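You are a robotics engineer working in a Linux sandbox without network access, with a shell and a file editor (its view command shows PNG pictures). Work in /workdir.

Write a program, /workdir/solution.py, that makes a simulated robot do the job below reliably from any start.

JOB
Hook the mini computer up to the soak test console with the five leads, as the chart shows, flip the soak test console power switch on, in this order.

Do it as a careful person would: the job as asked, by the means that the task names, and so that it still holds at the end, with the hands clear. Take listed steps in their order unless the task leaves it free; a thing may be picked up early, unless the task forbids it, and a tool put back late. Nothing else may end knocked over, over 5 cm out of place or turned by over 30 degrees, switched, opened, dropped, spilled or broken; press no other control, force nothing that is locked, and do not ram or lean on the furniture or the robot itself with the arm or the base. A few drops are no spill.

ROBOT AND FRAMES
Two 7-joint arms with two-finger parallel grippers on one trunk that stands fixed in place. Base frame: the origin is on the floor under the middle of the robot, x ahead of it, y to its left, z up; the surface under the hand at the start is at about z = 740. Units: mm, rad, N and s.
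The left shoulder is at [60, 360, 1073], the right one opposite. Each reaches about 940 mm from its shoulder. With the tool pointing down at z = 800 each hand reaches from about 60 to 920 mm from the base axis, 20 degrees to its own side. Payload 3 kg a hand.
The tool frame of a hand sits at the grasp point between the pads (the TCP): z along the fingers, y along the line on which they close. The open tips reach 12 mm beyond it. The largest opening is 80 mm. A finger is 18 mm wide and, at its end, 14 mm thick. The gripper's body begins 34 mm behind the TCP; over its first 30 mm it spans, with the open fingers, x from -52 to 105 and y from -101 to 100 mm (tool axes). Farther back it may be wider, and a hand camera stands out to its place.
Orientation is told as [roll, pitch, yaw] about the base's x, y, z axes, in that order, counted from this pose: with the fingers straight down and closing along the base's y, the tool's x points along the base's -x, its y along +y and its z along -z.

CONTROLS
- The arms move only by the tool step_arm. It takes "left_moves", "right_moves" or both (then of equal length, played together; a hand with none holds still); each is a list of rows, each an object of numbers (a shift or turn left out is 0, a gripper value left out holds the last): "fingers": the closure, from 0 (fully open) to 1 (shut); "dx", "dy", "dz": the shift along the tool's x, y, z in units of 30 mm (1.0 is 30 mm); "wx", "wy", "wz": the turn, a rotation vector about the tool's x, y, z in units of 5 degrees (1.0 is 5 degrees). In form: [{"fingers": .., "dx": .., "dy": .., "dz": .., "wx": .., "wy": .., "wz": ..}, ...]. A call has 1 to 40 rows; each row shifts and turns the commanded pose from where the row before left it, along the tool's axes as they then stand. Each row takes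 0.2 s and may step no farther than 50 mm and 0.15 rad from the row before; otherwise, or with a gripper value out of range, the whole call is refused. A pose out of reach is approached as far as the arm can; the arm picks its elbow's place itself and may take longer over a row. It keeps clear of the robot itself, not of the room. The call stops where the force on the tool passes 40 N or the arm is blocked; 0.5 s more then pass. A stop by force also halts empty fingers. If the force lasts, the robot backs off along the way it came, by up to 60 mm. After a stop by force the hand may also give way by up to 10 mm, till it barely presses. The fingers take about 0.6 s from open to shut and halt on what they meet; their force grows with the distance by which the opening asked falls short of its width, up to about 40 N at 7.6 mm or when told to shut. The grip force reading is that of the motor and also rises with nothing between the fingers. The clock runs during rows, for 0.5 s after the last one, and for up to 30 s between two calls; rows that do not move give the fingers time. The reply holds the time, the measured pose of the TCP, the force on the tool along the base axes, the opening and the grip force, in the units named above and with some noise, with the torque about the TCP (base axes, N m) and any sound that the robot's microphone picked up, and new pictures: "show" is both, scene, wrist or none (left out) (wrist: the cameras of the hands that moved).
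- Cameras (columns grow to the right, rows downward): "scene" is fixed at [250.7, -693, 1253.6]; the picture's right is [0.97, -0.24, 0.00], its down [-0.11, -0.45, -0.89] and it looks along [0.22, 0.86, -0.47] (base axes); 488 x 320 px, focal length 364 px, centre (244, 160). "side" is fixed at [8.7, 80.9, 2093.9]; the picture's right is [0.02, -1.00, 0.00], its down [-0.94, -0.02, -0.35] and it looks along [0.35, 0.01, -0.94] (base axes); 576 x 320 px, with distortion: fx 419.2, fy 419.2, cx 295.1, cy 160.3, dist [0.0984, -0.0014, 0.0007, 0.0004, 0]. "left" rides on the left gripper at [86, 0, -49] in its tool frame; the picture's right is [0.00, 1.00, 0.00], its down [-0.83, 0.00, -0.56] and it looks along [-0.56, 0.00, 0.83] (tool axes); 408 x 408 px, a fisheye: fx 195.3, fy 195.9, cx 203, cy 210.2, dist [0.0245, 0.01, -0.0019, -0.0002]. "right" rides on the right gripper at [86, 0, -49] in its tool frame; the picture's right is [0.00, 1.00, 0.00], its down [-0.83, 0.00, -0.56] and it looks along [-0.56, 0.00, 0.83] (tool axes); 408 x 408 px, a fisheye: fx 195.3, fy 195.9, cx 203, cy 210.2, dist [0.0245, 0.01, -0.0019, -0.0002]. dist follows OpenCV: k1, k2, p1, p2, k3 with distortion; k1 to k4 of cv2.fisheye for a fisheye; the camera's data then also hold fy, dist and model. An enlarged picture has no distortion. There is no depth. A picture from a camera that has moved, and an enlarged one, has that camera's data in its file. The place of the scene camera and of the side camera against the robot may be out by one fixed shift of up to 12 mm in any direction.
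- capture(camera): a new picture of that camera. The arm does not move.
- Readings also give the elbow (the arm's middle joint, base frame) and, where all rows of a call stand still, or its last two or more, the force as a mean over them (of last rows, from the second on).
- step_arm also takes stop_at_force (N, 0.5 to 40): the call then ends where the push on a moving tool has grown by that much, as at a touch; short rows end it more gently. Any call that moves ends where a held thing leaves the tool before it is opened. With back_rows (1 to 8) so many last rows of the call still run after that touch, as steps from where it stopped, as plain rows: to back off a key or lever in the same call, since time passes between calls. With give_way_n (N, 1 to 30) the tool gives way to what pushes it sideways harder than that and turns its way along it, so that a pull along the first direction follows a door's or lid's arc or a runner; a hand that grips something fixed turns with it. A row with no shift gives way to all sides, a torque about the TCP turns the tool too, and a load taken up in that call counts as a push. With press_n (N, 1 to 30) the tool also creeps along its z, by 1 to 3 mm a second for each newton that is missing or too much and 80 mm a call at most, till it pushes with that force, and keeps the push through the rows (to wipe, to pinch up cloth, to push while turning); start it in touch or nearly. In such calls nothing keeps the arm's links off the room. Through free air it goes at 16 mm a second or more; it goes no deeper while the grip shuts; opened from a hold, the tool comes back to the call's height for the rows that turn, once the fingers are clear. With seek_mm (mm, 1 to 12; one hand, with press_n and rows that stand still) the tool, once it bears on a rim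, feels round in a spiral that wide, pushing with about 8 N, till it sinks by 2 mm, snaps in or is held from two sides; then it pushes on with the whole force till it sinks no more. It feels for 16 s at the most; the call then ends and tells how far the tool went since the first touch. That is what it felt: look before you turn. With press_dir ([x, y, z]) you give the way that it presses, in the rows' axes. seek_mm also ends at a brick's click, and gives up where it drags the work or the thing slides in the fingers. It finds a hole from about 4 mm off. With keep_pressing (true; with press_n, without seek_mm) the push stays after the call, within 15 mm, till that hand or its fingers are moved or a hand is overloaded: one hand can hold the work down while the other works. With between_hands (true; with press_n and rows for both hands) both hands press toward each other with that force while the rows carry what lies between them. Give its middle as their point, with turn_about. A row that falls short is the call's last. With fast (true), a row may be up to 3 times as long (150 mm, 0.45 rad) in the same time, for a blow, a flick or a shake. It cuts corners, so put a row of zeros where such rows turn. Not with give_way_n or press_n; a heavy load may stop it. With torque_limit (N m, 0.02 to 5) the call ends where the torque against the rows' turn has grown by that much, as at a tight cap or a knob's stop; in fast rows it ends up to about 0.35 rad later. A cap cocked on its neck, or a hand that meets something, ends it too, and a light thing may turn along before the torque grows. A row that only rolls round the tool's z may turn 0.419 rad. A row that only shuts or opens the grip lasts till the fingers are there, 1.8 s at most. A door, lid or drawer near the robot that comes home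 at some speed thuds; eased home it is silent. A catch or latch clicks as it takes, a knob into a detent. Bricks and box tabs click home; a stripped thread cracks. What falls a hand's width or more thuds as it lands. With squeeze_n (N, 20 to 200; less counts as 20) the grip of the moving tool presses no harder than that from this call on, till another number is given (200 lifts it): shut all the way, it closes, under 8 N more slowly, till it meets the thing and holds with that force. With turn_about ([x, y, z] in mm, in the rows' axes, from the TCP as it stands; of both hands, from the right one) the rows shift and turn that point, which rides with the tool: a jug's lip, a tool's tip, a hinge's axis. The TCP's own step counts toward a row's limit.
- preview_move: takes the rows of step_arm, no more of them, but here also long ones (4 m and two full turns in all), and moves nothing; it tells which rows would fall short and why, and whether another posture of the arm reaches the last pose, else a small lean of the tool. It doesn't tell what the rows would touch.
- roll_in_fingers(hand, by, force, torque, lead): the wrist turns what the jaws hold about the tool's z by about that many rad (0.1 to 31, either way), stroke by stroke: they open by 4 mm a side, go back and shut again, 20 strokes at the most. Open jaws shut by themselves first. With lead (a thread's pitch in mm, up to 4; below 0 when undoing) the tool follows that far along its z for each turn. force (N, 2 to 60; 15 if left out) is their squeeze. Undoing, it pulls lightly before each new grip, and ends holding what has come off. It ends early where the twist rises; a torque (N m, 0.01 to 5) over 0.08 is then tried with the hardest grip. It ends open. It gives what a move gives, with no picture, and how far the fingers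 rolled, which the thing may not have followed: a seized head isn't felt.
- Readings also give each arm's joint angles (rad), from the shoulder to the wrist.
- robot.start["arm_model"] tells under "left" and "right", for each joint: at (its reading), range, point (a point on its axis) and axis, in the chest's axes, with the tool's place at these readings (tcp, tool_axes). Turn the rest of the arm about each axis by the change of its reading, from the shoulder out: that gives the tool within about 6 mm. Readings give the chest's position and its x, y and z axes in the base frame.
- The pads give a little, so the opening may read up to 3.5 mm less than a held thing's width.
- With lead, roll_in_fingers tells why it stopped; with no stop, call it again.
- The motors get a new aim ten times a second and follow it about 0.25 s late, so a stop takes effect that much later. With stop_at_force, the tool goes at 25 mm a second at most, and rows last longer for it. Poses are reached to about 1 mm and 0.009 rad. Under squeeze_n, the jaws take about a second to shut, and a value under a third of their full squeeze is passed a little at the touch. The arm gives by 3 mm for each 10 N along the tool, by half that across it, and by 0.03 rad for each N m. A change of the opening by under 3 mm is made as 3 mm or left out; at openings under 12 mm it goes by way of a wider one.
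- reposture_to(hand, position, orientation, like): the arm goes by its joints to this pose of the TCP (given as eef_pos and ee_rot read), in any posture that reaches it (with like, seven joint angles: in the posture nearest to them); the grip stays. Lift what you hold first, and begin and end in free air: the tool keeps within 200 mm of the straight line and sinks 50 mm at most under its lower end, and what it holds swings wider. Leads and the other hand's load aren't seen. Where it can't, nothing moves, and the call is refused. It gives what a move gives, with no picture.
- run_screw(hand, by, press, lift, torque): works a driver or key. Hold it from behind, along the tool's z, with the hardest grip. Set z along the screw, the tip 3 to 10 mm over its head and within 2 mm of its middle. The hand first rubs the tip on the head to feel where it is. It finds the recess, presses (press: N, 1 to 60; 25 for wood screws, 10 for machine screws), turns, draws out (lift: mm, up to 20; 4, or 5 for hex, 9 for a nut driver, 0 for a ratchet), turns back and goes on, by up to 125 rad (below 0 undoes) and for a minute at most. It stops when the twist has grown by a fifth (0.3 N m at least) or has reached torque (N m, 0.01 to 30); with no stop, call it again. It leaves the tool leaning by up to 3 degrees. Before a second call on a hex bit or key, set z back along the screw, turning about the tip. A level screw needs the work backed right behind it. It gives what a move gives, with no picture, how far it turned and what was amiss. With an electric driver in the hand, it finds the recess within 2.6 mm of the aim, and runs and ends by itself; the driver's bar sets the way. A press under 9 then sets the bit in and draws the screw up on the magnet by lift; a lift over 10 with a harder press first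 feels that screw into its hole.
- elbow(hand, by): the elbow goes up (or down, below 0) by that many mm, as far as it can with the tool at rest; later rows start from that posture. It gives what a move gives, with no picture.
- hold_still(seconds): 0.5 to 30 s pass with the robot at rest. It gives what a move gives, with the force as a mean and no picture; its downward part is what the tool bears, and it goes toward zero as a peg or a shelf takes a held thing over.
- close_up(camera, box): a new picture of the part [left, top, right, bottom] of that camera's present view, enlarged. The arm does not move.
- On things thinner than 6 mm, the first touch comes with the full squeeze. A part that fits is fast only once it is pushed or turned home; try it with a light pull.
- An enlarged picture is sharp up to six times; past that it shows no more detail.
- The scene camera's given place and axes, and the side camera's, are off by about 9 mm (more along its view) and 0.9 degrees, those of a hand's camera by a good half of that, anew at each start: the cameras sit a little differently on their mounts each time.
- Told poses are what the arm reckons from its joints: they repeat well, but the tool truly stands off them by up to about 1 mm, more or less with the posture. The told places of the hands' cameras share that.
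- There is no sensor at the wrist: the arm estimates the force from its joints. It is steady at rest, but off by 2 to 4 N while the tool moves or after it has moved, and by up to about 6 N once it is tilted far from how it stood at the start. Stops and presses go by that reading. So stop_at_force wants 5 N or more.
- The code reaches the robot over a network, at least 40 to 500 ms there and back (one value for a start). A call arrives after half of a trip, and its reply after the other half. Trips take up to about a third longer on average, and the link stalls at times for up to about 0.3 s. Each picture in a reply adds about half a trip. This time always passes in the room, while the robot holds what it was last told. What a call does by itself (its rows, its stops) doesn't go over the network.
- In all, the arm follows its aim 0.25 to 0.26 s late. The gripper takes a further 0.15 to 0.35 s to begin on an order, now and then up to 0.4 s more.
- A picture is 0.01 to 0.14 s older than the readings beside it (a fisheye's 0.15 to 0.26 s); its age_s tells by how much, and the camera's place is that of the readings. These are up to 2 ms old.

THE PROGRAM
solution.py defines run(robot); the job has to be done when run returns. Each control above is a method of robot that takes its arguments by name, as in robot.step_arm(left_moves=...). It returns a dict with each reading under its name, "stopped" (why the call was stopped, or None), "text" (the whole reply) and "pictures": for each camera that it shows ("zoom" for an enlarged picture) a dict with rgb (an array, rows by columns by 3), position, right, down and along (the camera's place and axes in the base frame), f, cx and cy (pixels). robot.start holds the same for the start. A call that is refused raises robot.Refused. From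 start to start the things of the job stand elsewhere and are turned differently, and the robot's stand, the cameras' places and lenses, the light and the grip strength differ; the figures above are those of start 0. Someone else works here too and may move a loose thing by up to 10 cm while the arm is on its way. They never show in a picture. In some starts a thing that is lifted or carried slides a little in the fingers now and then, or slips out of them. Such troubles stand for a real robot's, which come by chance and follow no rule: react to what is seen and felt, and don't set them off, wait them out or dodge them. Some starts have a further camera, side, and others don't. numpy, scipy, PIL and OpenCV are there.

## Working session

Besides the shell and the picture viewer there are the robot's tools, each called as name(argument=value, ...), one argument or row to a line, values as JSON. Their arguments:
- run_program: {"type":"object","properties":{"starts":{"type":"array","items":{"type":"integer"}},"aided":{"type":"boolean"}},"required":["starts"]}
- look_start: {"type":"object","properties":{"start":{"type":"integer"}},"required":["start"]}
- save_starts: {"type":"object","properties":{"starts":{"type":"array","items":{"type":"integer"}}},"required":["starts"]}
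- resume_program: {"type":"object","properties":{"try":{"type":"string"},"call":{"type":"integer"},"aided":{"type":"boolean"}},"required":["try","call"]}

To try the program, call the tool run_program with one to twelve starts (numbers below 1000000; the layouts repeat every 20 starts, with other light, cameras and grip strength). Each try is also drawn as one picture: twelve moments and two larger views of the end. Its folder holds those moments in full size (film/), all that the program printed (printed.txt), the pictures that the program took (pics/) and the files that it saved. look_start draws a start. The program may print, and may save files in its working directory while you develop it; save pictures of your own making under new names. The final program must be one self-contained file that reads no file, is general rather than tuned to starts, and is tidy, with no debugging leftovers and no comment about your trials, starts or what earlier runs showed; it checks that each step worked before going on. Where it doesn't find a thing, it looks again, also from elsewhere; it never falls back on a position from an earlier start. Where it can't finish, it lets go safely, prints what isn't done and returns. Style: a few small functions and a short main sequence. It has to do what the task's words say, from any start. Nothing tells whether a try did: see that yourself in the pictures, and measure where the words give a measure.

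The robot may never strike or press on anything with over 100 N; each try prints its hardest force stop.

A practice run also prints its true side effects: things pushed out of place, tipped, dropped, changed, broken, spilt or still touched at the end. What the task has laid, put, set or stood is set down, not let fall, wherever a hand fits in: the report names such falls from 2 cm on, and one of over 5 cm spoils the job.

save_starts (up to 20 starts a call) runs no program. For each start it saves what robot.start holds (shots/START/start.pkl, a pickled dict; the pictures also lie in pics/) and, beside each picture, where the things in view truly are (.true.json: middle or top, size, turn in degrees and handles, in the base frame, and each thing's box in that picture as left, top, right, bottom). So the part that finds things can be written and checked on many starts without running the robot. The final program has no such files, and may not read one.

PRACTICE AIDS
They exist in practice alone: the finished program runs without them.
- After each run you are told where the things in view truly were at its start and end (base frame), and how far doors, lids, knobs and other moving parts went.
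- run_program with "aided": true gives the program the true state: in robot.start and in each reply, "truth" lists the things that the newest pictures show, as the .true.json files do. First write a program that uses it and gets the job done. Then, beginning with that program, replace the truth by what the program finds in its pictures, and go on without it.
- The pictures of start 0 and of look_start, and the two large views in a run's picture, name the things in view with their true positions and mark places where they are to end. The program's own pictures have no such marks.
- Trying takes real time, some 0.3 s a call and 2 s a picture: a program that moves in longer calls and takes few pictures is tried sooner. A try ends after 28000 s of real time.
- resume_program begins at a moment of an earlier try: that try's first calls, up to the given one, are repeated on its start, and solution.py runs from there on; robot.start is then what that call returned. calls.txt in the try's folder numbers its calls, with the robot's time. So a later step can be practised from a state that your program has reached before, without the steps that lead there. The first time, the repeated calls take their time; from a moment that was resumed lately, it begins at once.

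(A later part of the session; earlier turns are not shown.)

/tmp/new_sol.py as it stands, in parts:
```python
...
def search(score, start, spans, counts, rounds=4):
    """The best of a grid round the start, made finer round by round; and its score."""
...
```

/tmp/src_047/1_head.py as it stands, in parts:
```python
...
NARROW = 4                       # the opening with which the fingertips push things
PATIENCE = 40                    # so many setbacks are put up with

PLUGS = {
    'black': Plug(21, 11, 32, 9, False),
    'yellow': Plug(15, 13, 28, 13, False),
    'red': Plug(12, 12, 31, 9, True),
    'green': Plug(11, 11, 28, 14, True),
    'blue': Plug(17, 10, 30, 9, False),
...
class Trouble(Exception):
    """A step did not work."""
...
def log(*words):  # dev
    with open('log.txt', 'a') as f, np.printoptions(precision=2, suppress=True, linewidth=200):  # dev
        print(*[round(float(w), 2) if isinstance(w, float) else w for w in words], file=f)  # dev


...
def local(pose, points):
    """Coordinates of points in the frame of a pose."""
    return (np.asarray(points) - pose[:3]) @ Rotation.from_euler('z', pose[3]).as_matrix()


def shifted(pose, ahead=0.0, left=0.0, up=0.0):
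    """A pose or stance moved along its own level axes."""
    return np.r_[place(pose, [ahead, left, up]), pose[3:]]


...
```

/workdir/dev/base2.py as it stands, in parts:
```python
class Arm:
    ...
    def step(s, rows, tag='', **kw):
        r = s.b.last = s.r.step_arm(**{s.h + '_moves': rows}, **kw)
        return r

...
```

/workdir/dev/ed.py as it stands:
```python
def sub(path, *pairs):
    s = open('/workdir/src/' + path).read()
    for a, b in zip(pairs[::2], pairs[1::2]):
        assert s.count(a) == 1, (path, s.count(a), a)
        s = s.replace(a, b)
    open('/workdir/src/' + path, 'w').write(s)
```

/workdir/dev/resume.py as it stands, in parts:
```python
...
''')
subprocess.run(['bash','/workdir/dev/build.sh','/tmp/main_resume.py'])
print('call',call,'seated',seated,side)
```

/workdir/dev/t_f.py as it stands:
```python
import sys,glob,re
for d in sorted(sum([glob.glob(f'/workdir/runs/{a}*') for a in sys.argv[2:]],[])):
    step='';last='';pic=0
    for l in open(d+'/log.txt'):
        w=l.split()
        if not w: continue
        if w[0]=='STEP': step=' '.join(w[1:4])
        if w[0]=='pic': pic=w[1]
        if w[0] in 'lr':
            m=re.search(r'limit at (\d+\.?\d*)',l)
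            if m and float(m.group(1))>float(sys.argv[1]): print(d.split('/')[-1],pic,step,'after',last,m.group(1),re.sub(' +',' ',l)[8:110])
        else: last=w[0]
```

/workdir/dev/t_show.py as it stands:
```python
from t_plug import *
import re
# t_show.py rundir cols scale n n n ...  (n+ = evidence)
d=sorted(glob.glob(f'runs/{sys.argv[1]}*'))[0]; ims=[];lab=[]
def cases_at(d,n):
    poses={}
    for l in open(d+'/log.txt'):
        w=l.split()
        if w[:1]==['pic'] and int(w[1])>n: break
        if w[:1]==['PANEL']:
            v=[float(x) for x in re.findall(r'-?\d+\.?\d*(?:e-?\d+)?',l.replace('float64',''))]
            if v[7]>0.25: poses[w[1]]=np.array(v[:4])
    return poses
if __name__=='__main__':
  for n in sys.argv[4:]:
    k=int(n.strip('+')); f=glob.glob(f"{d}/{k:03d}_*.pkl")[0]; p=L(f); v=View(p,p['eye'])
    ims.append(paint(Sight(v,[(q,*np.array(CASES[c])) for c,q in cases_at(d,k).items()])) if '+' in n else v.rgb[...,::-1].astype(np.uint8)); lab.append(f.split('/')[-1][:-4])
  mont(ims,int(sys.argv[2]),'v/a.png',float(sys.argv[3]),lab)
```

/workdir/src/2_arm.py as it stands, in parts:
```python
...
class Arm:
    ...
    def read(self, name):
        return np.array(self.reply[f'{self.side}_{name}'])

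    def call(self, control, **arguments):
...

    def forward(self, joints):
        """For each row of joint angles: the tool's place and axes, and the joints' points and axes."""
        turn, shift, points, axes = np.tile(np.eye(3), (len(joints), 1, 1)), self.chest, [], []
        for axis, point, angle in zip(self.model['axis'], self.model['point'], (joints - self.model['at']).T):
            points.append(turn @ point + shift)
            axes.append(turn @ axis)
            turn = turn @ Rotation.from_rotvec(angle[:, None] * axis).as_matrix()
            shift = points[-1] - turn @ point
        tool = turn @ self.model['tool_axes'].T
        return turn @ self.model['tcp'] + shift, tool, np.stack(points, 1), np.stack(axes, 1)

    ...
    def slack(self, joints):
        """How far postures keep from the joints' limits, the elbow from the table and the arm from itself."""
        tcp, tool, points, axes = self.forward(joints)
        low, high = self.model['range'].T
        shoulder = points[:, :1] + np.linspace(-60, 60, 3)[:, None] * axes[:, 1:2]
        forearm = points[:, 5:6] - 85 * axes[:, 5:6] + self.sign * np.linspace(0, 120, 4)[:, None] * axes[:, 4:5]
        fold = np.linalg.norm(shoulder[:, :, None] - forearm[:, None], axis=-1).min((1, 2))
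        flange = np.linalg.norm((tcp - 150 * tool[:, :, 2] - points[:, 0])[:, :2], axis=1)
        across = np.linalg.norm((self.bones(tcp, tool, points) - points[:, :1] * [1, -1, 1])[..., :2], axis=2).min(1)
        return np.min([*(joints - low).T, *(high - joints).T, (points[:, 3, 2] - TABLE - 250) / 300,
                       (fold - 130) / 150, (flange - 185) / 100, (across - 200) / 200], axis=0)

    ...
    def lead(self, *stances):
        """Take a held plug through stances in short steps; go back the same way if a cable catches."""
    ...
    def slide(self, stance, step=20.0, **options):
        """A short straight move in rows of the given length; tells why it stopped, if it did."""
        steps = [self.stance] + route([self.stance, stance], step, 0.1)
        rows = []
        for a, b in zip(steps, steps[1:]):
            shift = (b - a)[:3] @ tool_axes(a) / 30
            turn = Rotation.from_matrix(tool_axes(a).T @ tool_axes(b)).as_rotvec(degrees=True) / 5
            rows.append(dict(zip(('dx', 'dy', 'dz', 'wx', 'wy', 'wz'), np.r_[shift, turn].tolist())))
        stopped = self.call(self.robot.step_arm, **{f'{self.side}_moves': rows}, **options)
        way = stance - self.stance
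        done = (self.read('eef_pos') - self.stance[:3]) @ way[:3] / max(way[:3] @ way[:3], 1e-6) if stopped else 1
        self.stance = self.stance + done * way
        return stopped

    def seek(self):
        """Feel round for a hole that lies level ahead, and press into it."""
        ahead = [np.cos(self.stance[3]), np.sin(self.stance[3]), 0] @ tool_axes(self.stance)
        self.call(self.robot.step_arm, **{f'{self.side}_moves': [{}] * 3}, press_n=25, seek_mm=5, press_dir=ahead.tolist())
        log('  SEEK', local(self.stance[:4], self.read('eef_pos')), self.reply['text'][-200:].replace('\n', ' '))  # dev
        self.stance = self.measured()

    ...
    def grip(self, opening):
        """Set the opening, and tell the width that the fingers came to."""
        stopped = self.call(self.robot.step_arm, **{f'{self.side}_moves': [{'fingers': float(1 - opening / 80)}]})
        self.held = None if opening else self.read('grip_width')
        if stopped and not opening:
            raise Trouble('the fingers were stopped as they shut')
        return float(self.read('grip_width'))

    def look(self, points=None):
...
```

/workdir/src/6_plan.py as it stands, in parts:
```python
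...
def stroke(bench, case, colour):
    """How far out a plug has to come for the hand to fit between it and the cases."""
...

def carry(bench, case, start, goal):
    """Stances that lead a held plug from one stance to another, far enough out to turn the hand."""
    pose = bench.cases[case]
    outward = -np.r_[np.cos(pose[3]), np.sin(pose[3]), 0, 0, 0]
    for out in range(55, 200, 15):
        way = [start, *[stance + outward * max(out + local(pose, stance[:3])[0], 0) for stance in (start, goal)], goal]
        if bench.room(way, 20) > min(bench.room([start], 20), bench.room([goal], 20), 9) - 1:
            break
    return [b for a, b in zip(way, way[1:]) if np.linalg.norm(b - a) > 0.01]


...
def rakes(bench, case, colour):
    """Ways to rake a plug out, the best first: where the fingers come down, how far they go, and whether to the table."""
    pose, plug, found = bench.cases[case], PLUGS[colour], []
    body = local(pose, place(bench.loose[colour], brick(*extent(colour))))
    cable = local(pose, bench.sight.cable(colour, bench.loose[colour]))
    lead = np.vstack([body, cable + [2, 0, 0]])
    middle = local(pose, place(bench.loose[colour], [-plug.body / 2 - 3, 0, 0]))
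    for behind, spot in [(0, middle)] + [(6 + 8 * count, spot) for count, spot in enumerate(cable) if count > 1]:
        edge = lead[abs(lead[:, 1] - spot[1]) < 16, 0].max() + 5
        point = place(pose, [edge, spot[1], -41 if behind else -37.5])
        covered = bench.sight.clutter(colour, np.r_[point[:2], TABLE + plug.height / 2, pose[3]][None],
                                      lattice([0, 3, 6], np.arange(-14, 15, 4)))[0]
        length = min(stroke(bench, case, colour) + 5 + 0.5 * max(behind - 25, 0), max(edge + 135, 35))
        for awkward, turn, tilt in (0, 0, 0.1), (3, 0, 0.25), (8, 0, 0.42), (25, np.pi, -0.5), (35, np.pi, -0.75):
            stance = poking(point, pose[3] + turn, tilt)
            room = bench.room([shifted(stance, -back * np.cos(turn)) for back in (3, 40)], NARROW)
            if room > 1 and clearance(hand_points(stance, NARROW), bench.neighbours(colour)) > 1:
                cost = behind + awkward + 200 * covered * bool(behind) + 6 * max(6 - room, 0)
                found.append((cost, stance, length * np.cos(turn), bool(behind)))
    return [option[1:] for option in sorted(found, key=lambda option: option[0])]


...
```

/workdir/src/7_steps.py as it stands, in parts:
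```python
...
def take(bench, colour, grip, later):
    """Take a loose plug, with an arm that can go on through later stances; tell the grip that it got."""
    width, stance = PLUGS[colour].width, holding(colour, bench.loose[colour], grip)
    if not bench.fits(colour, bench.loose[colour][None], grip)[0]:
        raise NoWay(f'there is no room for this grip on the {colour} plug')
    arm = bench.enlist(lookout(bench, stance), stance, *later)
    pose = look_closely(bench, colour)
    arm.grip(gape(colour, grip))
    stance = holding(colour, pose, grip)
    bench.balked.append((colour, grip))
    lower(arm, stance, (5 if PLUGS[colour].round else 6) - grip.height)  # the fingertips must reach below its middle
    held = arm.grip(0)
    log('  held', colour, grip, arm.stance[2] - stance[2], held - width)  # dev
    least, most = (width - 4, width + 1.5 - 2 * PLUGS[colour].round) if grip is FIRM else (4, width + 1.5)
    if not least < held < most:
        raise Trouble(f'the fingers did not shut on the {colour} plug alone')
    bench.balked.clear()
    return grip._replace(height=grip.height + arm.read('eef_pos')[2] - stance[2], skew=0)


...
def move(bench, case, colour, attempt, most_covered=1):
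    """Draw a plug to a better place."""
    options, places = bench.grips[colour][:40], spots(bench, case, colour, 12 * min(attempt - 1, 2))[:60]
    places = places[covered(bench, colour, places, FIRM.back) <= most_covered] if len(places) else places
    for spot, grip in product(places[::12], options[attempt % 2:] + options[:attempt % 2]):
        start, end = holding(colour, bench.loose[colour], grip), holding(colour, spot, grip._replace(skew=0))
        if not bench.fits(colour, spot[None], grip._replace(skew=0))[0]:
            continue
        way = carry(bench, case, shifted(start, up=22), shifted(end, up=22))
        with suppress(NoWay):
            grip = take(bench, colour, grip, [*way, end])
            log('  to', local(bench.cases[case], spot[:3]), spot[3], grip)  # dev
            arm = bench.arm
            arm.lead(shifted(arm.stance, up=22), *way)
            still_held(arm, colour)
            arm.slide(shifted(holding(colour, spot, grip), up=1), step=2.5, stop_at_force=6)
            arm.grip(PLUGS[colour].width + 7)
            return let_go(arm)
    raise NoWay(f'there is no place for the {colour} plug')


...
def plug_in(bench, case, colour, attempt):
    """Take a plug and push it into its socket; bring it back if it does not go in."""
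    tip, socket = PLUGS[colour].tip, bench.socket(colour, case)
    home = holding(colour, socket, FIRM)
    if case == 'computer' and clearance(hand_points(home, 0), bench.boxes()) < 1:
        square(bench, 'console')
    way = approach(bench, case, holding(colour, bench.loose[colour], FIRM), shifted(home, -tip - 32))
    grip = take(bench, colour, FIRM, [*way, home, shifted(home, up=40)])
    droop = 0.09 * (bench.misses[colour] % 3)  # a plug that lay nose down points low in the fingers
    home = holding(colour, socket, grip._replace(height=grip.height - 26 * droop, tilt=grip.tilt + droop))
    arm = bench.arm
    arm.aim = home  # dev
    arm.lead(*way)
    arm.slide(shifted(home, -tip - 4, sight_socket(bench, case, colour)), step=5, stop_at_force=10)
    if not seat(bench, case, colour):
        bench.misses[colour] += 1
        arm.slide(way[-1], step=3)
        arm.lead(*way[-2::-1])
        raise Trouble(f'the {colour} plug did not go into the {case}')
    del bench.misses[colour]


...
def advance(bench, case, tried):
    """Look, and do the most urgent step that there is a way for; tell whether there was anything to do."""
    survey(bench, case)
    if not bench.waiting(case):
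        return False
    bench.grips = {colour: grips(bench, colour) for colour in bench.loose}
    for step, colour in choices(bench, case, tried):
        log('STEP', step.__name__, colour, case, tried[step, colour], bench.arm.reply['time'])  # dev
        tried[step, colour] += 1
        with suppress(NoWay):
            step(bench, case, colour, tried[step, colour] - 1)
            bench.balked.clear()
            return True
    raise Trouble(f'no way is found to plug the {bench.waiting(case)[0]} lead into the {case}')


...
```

```bash
cd /workdir; sed -n '1725,1748p' runs/050_start167/log.txt | cut -c1-200 | sed 's/ q \[[^]]*\]//' | grep -v "repo\|way\|offer\|swing"; grep -n "  rake \|hover yellow\|hover_yellow" runs/050_start167/log.txt | tail -24 | cut -c1-120 | grep -v "pic"; n=$(sed -n '1700,1740p' runs/050_start167/log.txt | grep -o "pic [0-9]* survey" | tail -1 | cut -d' ' -f2); echo $n; python dev/t_show.py 050_start167 3 1 $n $((n+1)) $((n+4)) $((n+10)) $((n+13)) $((n+19)) | tail -1
```

```text
  empty blue 0.06 0.0
  pic 134 survey
  seen black [-203.58 -135.14   -1.91    0.56] [-183.68 -114.19   -1.24    0.21] [-175.63  -38.67   -1.6     0.19] [-1.6  -2.56  0.5   0.17]
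  seen red [-173.48 -101.14   -1.78    0.77] [-147.12   59.33   -1.31    0.25] [-150.99   29.27   -1.37    0.22] [-0.14 -3.42  0.    0.  ]
  seen yellow [ -13.76 -193.36   -0.87    0.71] [-173.59   30.86   -1.79    0.21] [-178.08   57.41   -2.29    0.2 ] [-5.2  -2.16 -0.5  -0.  ]
  seen blue [-239.91 -190.18   -1.65    0.82] [-245.32  -86.93   -2.03    0.14] [-230.92  -33.43   -2.07    0.14] [-1.15 -2.33  0.   -0.  ]
  seen green [-146.57  -82.48   -1.19    0.73] [  4.   108.44   0.     0.54] [-201.81   13.87   -1.79    0.27] [-1.46 -1.51  0.5   0.04]
STEP rake yellow console 0 1354.8
  rake [ -36.17 -145.05  -26.37] [0.   0.42] 95.51 True 7.85
    l hold 1361.3 [478.4  -4.1 865. ] [0.   0.3  0.01] F [-0.5 -1.  -1.9] w 79.6  
  pic 135 hover_yellow
  hover yellow [-2.27 -1.12  0.  ] -0.01 1.03 truly [-2.91 -1.08 -0.5   0.01]
    l step 1363.7 [478.2  -4.2 864.9] [0.  0.3 0. ] F [-0.7 -1.6 -1.4] w 3.1  
    l step 1372.0 [453.7  -3.  772.8] [ 0.   -0.42  0.  ] F [ 0.3 -2.4 -1.4] w 3.1  
    l step 1374.2 [461.8  -3.5 770.9] [ 0.   -0.42  0.  ] F [-1.3 -2.1 -1.2] w 3.1  
    l step 1376.3 [462.2  -2.8 760.6] [ 0.   -0.42  0.  ] F [-1.7 -2.   2.4] w 3.1 stopped in row 7 (left hand): the force on the tool changed by as much 
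TROUBLE the hand came down on something
    l step 1378.1 [462.   -2.5 874.4] [ 0.   -0.42  0.  ] F [-0.2 -2.2 -0.1] w 3.1  
1828:  hover yellow [-1.62 -1.44  0.  ] -0.03 1.04 truly [-1.02 -0.92 -0.5   0.01]
1866:  rake [ -50.54 -127.47  -28.16] [-0.01  0.1 ] 76.7 True 3.49
1869:  hover yellow [0.18 0.91 0.  ] 0.0 1.03 truly [-0.32  0.23 -0.5   0.01]
1906:  rake [ -57.57 -120.73  -28.16] [0.  0.1] 69.67 True 10.52
1909:  hover yellow [-1.46 -1.17  0.  ] -0.02 1.03 truly [-0.72 -0.91 -0.5   0.  ]
1946:  rake [ -60.74 -120.94  -27.15] [-0.01  0.25] 68.51 True 21.99
1949:  hover yellow [0.38 0.67 0.  ] -0.01 1.03 truly [-0.37  0.34 -0.5   0.01]
1990:  rake [ -43.53 -142.62  -26.08] [ 3.14 -0.75] -93.07 True 16.48
1993:  hover yellow [-3.81 -3.82  0.  ] -0.01 0.99 truly [ 1.52  1.09 -0.5  -0.01]
2034:  rake [ -44.32 -142.01  -26.08] [ 3.13 -0.75] -92.28 True 16.93
2037:  hover yellow [3.96 3.25 0.  ] 0.01 1.0 truly [-3.77 -2.06 -0.5   0.01]
2422:  hover yellow [-1.27  3.02  0.  ] -0.02 1.0 truly [ 1.28 -1.72 -0.5   0.02]
2468:  hover yellow [-3.03  2.99  0.  ] -0.01 1.0 truly [ 2.24 -0.53 -0.5   0.01]
2518:  hover yellow [-3.66  2.98  0.  ] -0.02 0.97 truly [ 2.3  -1.53 -0.5   0.01]
2571:  hover yellow [-0.95  1.96  0.  ] 0.02 0.92 truly [-0.25  0.45 -0.5   0.01]
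134
```

View /workdir/v/a.png

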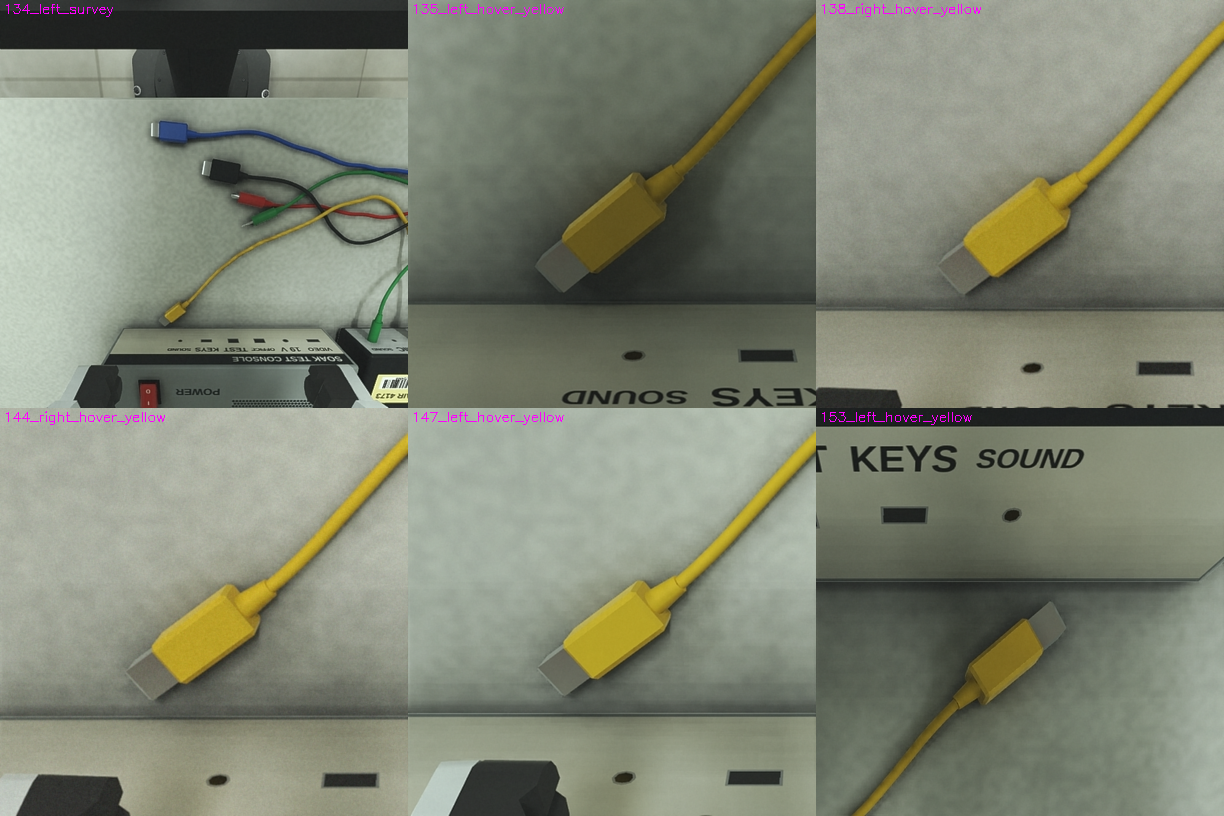

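```bash
cd /workdir; grep -E " 49[89]\.[0-9] s| 500\.[0-9] s" runs/050_start162/calls.txt; grep -B8 -A3 "at 94 N" runs/046_start139/log.txt | cut -c1-170 | sed 's/ q \[[^]]*\]//'; python dev/t_f.py 48 045 046 047 050 2>&1 | cut -c1-220 | tail -12
cat > solution.py <<'E'
def run(robot):
    r = robot.hold_still(seconds=0.5)
    side = 'left' if r['left_eef_pos'][2] < 800 else 'right'
    for squeeze in 20, 200:
        r = robot.step_arm(**{f'{side}_moves': [{'fingers': 1.0}]}, squeeze_n=squeeze)
        print(squeeze, r['time'], r[f'{side}_eef_pos'], r[f'{side}_contact_force'], r[f'{side}_grip_width'], r[f'{side}_finger_force'], r['stopped'])
E
```

```text
303 498.0 s step_arm
304 499.8 s step_arm
305 500.9 s step_arm
    l repo 530.2 [461.  246.  847.1] [0.05 0.07 1.25] F [0.5 0.7 0.4] w 79.7  
    l repo 531.5 [445.2 257.9 818. ] [-0.01 -0.    1.67] F [-0.1  0.9  0.9] w 79.7  
    l hold 532.6 [445.3 257.9 818.1] [-0.01 -0.    1.67] F [0.  0.8 1. ] w 79.7  
  pic 43 hover_red
  hover red [-1.06 -0.65  0.  ] -0.01 0.64 truly [ 0.6  -1.09  0.    0.  ]
    l step 534.4 [445.3 257.9 818.1] [-0.01 -0.    1.67] F [0.  0.8 1. ] w 18.9  
    l step 537.0 [444.6 257.4 770.8] [-0.   -0.    1.66] F [0.4 1.8 1.2] w 18.9  
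    l step 538.8 [446.1 257.  758.2] [-0.01 -0.    1.66] F [1.7 2.9 6. ] w 18.9  
    l step 539.9 [446.1 254.6 761.5] [-0.01  0.    1.65] F [2.3 2.1 2. ] w 2.4 stopped in row 1 (left hand): the force on th
TROUBLE the fingers were stopped as they shut
    l step 541.0 [446.2 255.8 758.5] [-0.   -0.    1.65] F [0.3 2.6 3.8] w 2.4 stopped in row 2 (left hand): the force on th
    l step 542.7 [445.8 255.8 759. ] [-0.   -0.    1.65] F [1.1 1.8 1.4] w 11.5  
--
  socket [1.35 0.51 0.  ] 0.4993604 in hand [ 1.4  -0.43 -3.   -0.02]
    l step 827.5 [565.8  46.  791.3] [-0.   -0.21 -0.01] F [-1.   1.  -0.6] w 19.8  
    l step 831.6 [571.9  46.4 788.2] [ 0.   -0.19 -0.01] F [-1.8  1.5 -0.1] w 19.8 stopped in row 17 (left hand): the force 
  pushed 22 [-6.7   0.68 -3.41] [-1.8  1.5 -0.1] []
    l step 835.1 [573.   45.8 787.2] [ 0.01 -0.19 -0.01] F [-5.2  2.9  0.9] w 19.8 stopped in row 14 (left hand): the force 
  pushed 34 [-5.6   0.1  -4.41] [-5.2  2.9  0.9] []
    l step 836.0 [572.4  46.1 786.8] [ 0.   -0.19 -0.01] F [ 0.6  0.9 -2.2] w 19.8  
    l step 844.6 [573.2  47.  788.1] [ 0.02 -0.18 -0.04] F [-1.4  1.3 -0.6] w 19.8 stopped in row 3 (left hand): it sank and
  SEEK [ 2.19  0.78 -3.51] .0], [0.0, 1.0, 0.0], [0.0, 0.0, 1.0]] stops so far: 7, the hardest at 94 N stopped in row 3 (left hand): it sank and bears again, or is held f
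    l step 848.0 [573.8  46.5 788.3] [ 0.02 -0.17 -0.03] F [-3.2  1.8  1.5] w 19.8 stopped in row 14 (left hand): the force 
  pushed 34 [-4.8   0.8  -3.31] [-3.2  1.8  1.5] []
    l step 852.6 [554.6  47.2 787.8] [ 0.02 -0.17 -0.03] F [ 0.8  1.5 -0.8] w 19.8  
046_start127 5  after SQUARE 56 134.5 [465. 413.3 808.9] [0. 0. 1.54] F [-11.5 -2.2 4.6] w 38.8 q [ 1.16 0.55 -1.1 2.59 1.09 0.56 0.65
046_start139 43 stage red computer after hover 94 539.9 [446.1 254.6 761.5] [-0.01 0. 1.65] F [2.3 2.1 2. ] w 2.4 q [ 0.61 0.38 -0.22 2.65 0.58 0.14 1.4
047_start149 2  after way 52 8.8 [257.7 851. 828.8] [0.03 0.36 0. ] F [-1.7 -3. -0.8] w 35.8 q [-0.72 0.45 -0.4 2.19 -0.26 0.69 -0.
047_start149 2  after way 53 9.8 [258.6 851.9 827.8] [0.05 0.35 0.01] F [-2.3 -6.4 0.9] w 35.8 q [-0.71 0.45 -0.41 2.2 -0.27 0.66 -
047_start149 2  after way 57 10.8 [257.9 852.5 826.1] [0.07 0.35 0.01] F [-2.8 -7.4 -0.1] w 35.8 q [-0.7 0.45 -0.41 2.21 -0.28 0.64
047_start149 2  after way 51 11.8 [258.4 853. 824.8] [0.08 0.36 0.02] F [-2.5 -8.2 -0.1] w 35.8 q [-0.69 0.46 -0.42 2.21 -0.29 0.63
050_start162 30 move green computer after hover 70 500.9 [470.3 139. 765.8] [ 0. -0.45 -0.22] F [-3.3 -1.8 -1.5] w 0.0 q [ 1.45 0.7 -0.69 2.32 2.33 0.16 
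```

```bash
cd /workdir; grep -E " 53[89]\.[0-9] s" runs/046_start139/calls.txt
```

```text
333 538.8 s step_arm
334 539.9 s step_arm
```

resume_program(
  try="050_start162",
  call=304,
  aided=true,
)

```text
start 162: the program ran to its end; ended at 503 s after 3 calls; force stops 6, the hardest at 42 N; side effects: wj green lead a is still touched; picture: runs/051_start162/film.png
truly, at the start (base frame, mm): red power lead middle [371.0, 54.0, 742.0]; red power plug middle [368.0, 291.0, 746.0], turned 1.0 degrees; red power plug middle [374.0, -184.0, 746.0], turned -179.0 degrees; black video lead middle [434.0, 51.0, 743.0]; black video plug middle [431.0, 288.0, 745.0], turned 0.0 degrees; black video plug middle [461.0, -184.0, 746.0], turned -167.0 degrees; blue usb lead middle [282.0, 12.0, 743.0]; blue usb plug middle [296.0, 248.0, 749.0], turned -5.0 degrees; blue usb plug middle [280.0, -226.0, 745.0], turned 180.0 degrees; yellow network lead middle [424.0, -37.0, 744.0]; yellow network plug middle [404.0, 198.0, 747.0], turned 4.0 degrees; yellow network plug middle [442.0, -272.0, 746.0], turned -175.0 degrees; green sound lead middle [301.0, 146.0, 742.0]; green sound plug middle [297.0, 384.0, 745.0], turned 0.0 degrees; green sound plug middle [302.0, -91.0, 745.0], turned -180.0 degrees; soak test console power switch middle [520.0, -177.0, 839.0], turned to -0.0 degrees (shut 0.0, open 26.0)
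truly, at the end (base frame, mm): red power lead middle [371.0, 54.0, 742.0]; red power plug middle [368.0, 291.0, 746.0], turned 1.0 degrees; red power plug middle [374.0, -184.0, 746.0], turned -179.0 degrees; black video lead middle [421.0, 118.0, 743.0]; black video plug middle [393.0, 357.0, 745.0], turned 6.0 degrees; black video plug middle [457.0, -119.0, 746.0], turned -168.0 degrees; blue usb lead middle [276.0, 12.0, 742.0]; blue usb plug middle [265.0, 250.0, 745.0], turned 1.0 degrees; blue usb plug middle [280.0, -226.0, 745.0], turned 180.0 degrees; yellow network lead middle [413.0, -24.0, 744.0]; yellow network plug middle [338.0, 199.0, 747.0], turned 24.0 degrees; yellow network plug middle [441.0, -257.0, 746.0], turned 180.0 degrees; green sound lead middle [328.0, 132.0, 743.0]; green sound plug middle [477.0, 135.0, 745.0], turned -126.0 degrees; green sound plug middle [302.0, -62.0, 746.0], turned -174.0 degrees; soak test console power switch middle [533.0, -173.0, 839.0], turned to -0.0 degrees (shut 0.0, open 26.0)
truly, parts that move: soak test console power switch turns from 0 (shut) to 26 (open) degrees: -0 at the start, -0 to -0 on the way, -0 at the end
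20 502.5 [469.5, 140.0, 765.6] [-1.4, -1.2, 3.1] 6.8 0.1 stopped in row 1 (left hand): the force on the tool passed its limit at 40 N (the readings are from after the stop); the commanded pose is now the measured one
200 503.4 [470.3, 140.2, 765.3] [-1.2, -0.3, 9.9] 0.0 30.2 None
```

resume_program(
  try="046_start139",
  call=333,
  aided=true,
)

```text
start 139: the program ran to its end; ended at 547 s after 3 calls; force stops 7, the hardest at 906 N; side effects: none; picture: runs/052_start139/film.png
truly, at the start (base frame, mm): red power lead middle [481.0, -64.0, 743.0]; red power plug middle [454.0, 170.0, 746.0], turned 3.0 degrees; red power plug middle [506.0, -298.0, 746.0], turned -175.0 degrees; black video lead middle [536.0, 124.0, 742.0]; black video plug middle [553.0, 361.0, 745.0], turned -4.0 degrees; black video plug middle [519.0, -114.0, 745.0], turned 175.0 degrees; blue usb lead middle [367.0, 73.0, 742.0]; blue usb plug middle [358.0, 311.0, 745.0], turned 2.0 degrees; blue usb plug middle [377.0, -164.0, 745.0], turned -178.0 degrees; yellow network lead middle [500.0, 35.0, 743.0]; yellow network plug middle [492.0, 274.0, 746.0], turned 0.0 degrees; yellow network plug middle [521.0, -201.0, 747.0], turned -168.0 degrees; green sound lead middle [410.0, -10.0, 742.0]; green sound plug middle [409.0, 229.0, 745.0], turned 0.0 degrees; green sound plug middle [411.0, -249.0, 745.0], turned -180.0 degrees; soak test console power switch middle [613.0, -153.0, 839.0], turned to -0.0 degrees (shut 0.0, open 26.0)
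truly, at the end (base frame, mm): red power lead middle [472.0, 51.0, 743.0]; red power plug middle [497.0, 283.0, 746.0], turned -20.0 degrees; red power plug middle [503.0, -183.0, 746.0], turned -177.0 degrees; black video lead middle [470.0, 175.0, 751.0]; black video plug middle [582.0, 303.0, 782.0], turned -92.0 degrees; black video plug middle [521.0, -35.0, 745.0], turned -154.0 degrees; blue usb lead middle [422.0, 103.0, 751.0]; blue usb plug middle [583.0, 232.0, 782.0], turned -90.0 degrees; blue usb plug middle [377.0, -116.0, 745.0], turned 179.0 degrees; yellow network lead middle [478.0, 53.0, 752.0]; yellow network plug middle [586.0, 199.0, 782.0], turned -89.0 degrees; yellow network plug middle [515.0, -166.0, 747.0], turned -161.0 degrees; green sound lead middle [428.0, 33.0, 751.0]; green sound plug middle [587.0, 140.0, 782.0], turned -90.0 degrees; green sound plug middle [411.0, -181.0, 746.0], turned -171.0 degrees; soak test console power switch middle [633.0, -159.0, 839.0], turned to -0.0 degrees (shut 0.0, open 26.0)
truly, parts that move: soak test console power switch turns from 0 (shut) to 26 (open) degrees: -0 at the start, -0 to -0 on the way, -0 at the end
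20 545.5 [445.7, 256.7, 757.4] [-2.4, 0.8, 16.6] 13.0 19.0 None
200 546.5 [484.4, 251.6, 785.6] [-0.7, 1.7, -1.2] 0.0 7.7 stopped in row 1 (left hand): the force on the tool passed its limit at 906 N (the readings are from after the stop); the commanded pose is now the measured one
```

```bash
cd /workdir; head -c 500 solution.py
```

```text
def run(robot):
    r = robot.hold_still(seconds=0.5)
    side = 'left' if r['left_eef_pos'][2] < 800 else 'right'
    for squeeze in 20, 200:
        r = robot.step_arm(**{f'{side}_moves': [{'fingers': 1.0}]}, squeeze_n=squeeze)
        print(squeeze, r['time'], r[f'{side}_eef_pos'], r[f'{side}_contact_force'], r[f'{side}_grip_width'], r[f'{side}_finger_force'], r['stopped'])
```

```bash
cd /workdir
python - <<'E'
import glob,re,numpy as np
rows={}
for f in glob.glob('runs/0[45]*_start*/log.txt'):
    L=open(f).read().splitlines()
    for i,l in enumerate(L):
        if l.startswith('  held'):
            m=re.search(r'F \[([^\]]*)\] w ([\d.]+)',L[i-1]); F=np.array(m.group(1).split(),float); w=l.split()
            rows.setdefault((w[1],'20.5' in l),[]).append([F[2],np.linalg.norm(F[:2]),float(w[-1])])
np.set_printoptions(precision=1,suppress=True,linewidth=200)
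for k,v in sorted(rows.items()):
    v=np.array(v); print(k,len(v),'Fz',np.percentile(v[:,0],[1,50,95,99,100]),'Fxy',np.percentile(v[:,1],[50,99,100]),'dw',np.percentile(v[:,2],[0,5,50,95,100]))
E
cat > /tmp/e.py <<'E'
import sys; sys.path.insert(0,'/workdir/dev')
from ed import sub
sub('1_head.py', "PATIENCE = 40 ", "GENTLE, FULL = 20, 200           # limits to the fingers' squeeze\nPATIENCE = 60 ")
sub('2_arm.py', "(flange - 185) / 100", "(flange - 198) / 100",
'''        stopped = self.call(self.robot.step_arm, **{f'{self.side}_moves': [{'fingers': float(1 - opening / 80)}]})
        self.held = None if opening else self.read('grip_width')
        if stopped and not opening:
            raise Trouble('the fingers were stopped as they shut')
        return float(self.read('grip_width'))
''', '''        limit = {'squeeze_n': FULL} if self.held is None else {}  # a hold does not get harder before it ends
        self.step([{'fingers': float(1 - opening / 80)}], **limit)
        self.held = None
        return float(self.read('grip_width'))

    def shut(self, squeeze):
        """Shut the fingers on something, and tell the width that they came to."""
        stopped = self.step([{'fingers': 1.0}], squeeze_n=squeeze)
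        self.held = float(self.read('grip_width'))
        if stopped or self.read('contact_force')[2] > 12:
            raise Trouble('the fingers jammed as they shut')
        return self.held
''',
'''    def forward(self, joints):''', '''    def step(self, rows, **options):
        return self.call(self.robot.step_arm, **{f'{self.side}_moves': rows}, **options)

    def forward(self, joints):''',
"stopped = self.call(self.robot.step_arm, **{f'{self.side}_moves': rows}, **options)\n        way", "stopped = self.step(rows, **options)\n        way",
"self.call(self.robot.step_arm, **{f'{self.side}_moves': [{}] * 3}, press_n=25,", "self.step([{}] * 3, press_n=25,")
sub('6_plan.py', '''def carry(bench, case, start, goal):
    """Stances that lead a held plug from one stance to another, far enough out to turn the hand."""
    pose = bench.cases[case]
    outward = -np.r_[np.cos(pose[3]), np.sin(pose[3]), 0, 0, 0]
    for out in range(55, 200, 15):
        way = [start, *[stance + outward * max(out + local(pose, stance[:3])[0], 0) for stance in (start, goal)], goal]
''', '''def carry(bench, case, colour, start, goal):
    """Stances that lead a held plug from one stance to another, far enough out to turn the hand.

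    A plug that points at the case goes along it first, and high, so that its cable pushes nothing off the table.
    """
    pose, corners = bench.cases[case], [start, goal]
    outward = -np.r_[np.cos(pose[3]), np.sin(pose[3]), 0, 0, 0]
    if np.cos(bench.loose[colour][3] - pose[3]) > 0.7:
        along = 0.4 * start + 0.6 * goal
        along -= outward * max((along - start) @ outward, 0)
        corners = [shifted(stance, up=33) for stance in (start, along, goal)]
    for out in range(35, 200, 10):
        way = [start, *[stance + outward * max(out + local(pose, stance[:3])[0], 0) for stance in corners], goal]
''',
'''    for behind, spot in [(0, middle)] + [(6 + 8 * count, spot) for count, spot in enumerate(cable) if count > 1]:
        edge = lead[abs(lead[:, 1] - spot[1]) < 16, 0].max() + 5
''', '''    places = [(0, middle)] + [(6 + 8 * count, spot) for count, spot in enumerate(cable) if count > 1]
    for (behind, spot), margin in product(places, (11, 5)):
        edge = lead[abs(lead[:, 1] - spot[1]) < 16, 0].max() + margin
''',
"length = min(stroke(bench, case, colour) + 5 + 0.5", "length = min(needed + margin + 0.5",
"pose, plug, found = bench.cases[case], PLUGS[colour], []", "pose, plug, needed, found = bench.cases[case], PLUGS[colour], stroke(bench, case, colour), []",
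"cost = behind + awkward + 200 * covered * bool(behind) + 6 * max(6 - room, 0)", "cost = behind + awkward + 200 * covered * bool(behind) + 6 * max(6 - room, 0) - 3 * margin")
sub('7_steps.py', "held = arm.grip(0)\n    log(", "held = arm.shut(GENTLE)\n    log(",
"way = carry(bench, case, shifted(start", "way = carry(bench, case, colour, shifted(start",
"    arm.lead(*way)\n", """    arm.slide(shifted(arm.stance, up=12), step=4)
    arm.shut(FULL)  # clear of the table, where the fingers cannot jam
    log('  firm', colour, arm.held - PLUGS[colour].width)  # dev
    arm.lead(*way)
""",
"    arm.grip(0)\n", "    for squeeze in GENTLE, FULL:\n        arm.shut(squeeze)\n",
"""    raise Trouble(f'no way is found""", """    bench.balked.clear()
    raise Trouble(f'no way is found""")
E
python /tmp/e.py; bash dev/build.sh; grep -n "held" src/7_steps.py
```

```text
('black', False) 96 Fz [-1.9  1.   4.   5.2  5.3] Fxy [1.4 4.1 5.2] dw [-1.3 -1.1 -0.9 -0.2  5. ]
('black', True) 89 Fz [-1.6  0.7  3.3  4.4  4.9] Fxy [1.3 3.2 4. ] dw [-1.1 -1.1 -1.  -0.2  1.2]
('blue', False) 81 Fz [-1.6  0.5  2.5  4.5  5.4] Fxy [1.2 3.  3. ] dw [-12.4  -1.4  -1.2  -0.8  -0.8]
('blue', True) 76 Fz [-1.5  0.5  2.8  3.5  4.8] Fxy [1.4 3.5 3.9] dw [-1.2 -1.1 -1.  -0.8  0.4]
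('green', False) 119 Fz [-2.7  0.6  2.5  3.5  4.7] Fxy [ 1.3  4.2 10. ] dw [-2.  -1.8 -1.5 -1.4  5.9]
('green', True) 83 Fz [-2.5  0.4  2.3  4.   5.2] Fxy [1.4 3.5 3.7] dw [-2.  -1.8 -1.5 -1.4 -1.3]
('red', False) 159 Fz [-2.4  0.4  2.8  4.6  6.4] Fxy [1.5 4.4 9.6] dw [-10.   -1.7  -1.6  -1.4  -0.8]
('red', True) 95 Fz [-2.5  0.7  3.2  3.7  4.2] Fxy [1.4 3.7 7.2] dw [-2.  -1.7 -1.4 -1.2  0.9]
('yellow', False) 132 Fz [-2.2  0.7  2.9  4.2  4.4] Fxy [1.3 3.7 4. ] dw [-10.   -1.1  -0.9  -0.7  -0.2]
('yellow', True) 92 Fz [-2.2  0.6  2.9  3.4  4.4] Fxy [1.3 3.4 3.5] dw [-1.1 -1.1 -0.9 -0.7 -0.5]
68:    held = arm.shut(GENTLE)
69:    log('  held', colour, grip, arm.stance[2] - stance[2], held - width)  # dev
71:    if not least < held < most:
77:def still_held(arm, colour):
78:    if arm.read('grip_width') < arm.held - 3:
85:        if arm.held is not None and arm.read('grip_width') > 2:
87:        if arm.held is not None:
106:            still_held(arm, colour)
165:    """Push the held plug home and let it go, feeling for the hole if need be; tell whether it is out of the hand."""
169:        still_held(arm, colour)
186:    still_held(arm, colour)
209:    log('  firm', colour, arm.held - PLUGS[colour].width)  # dev
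```

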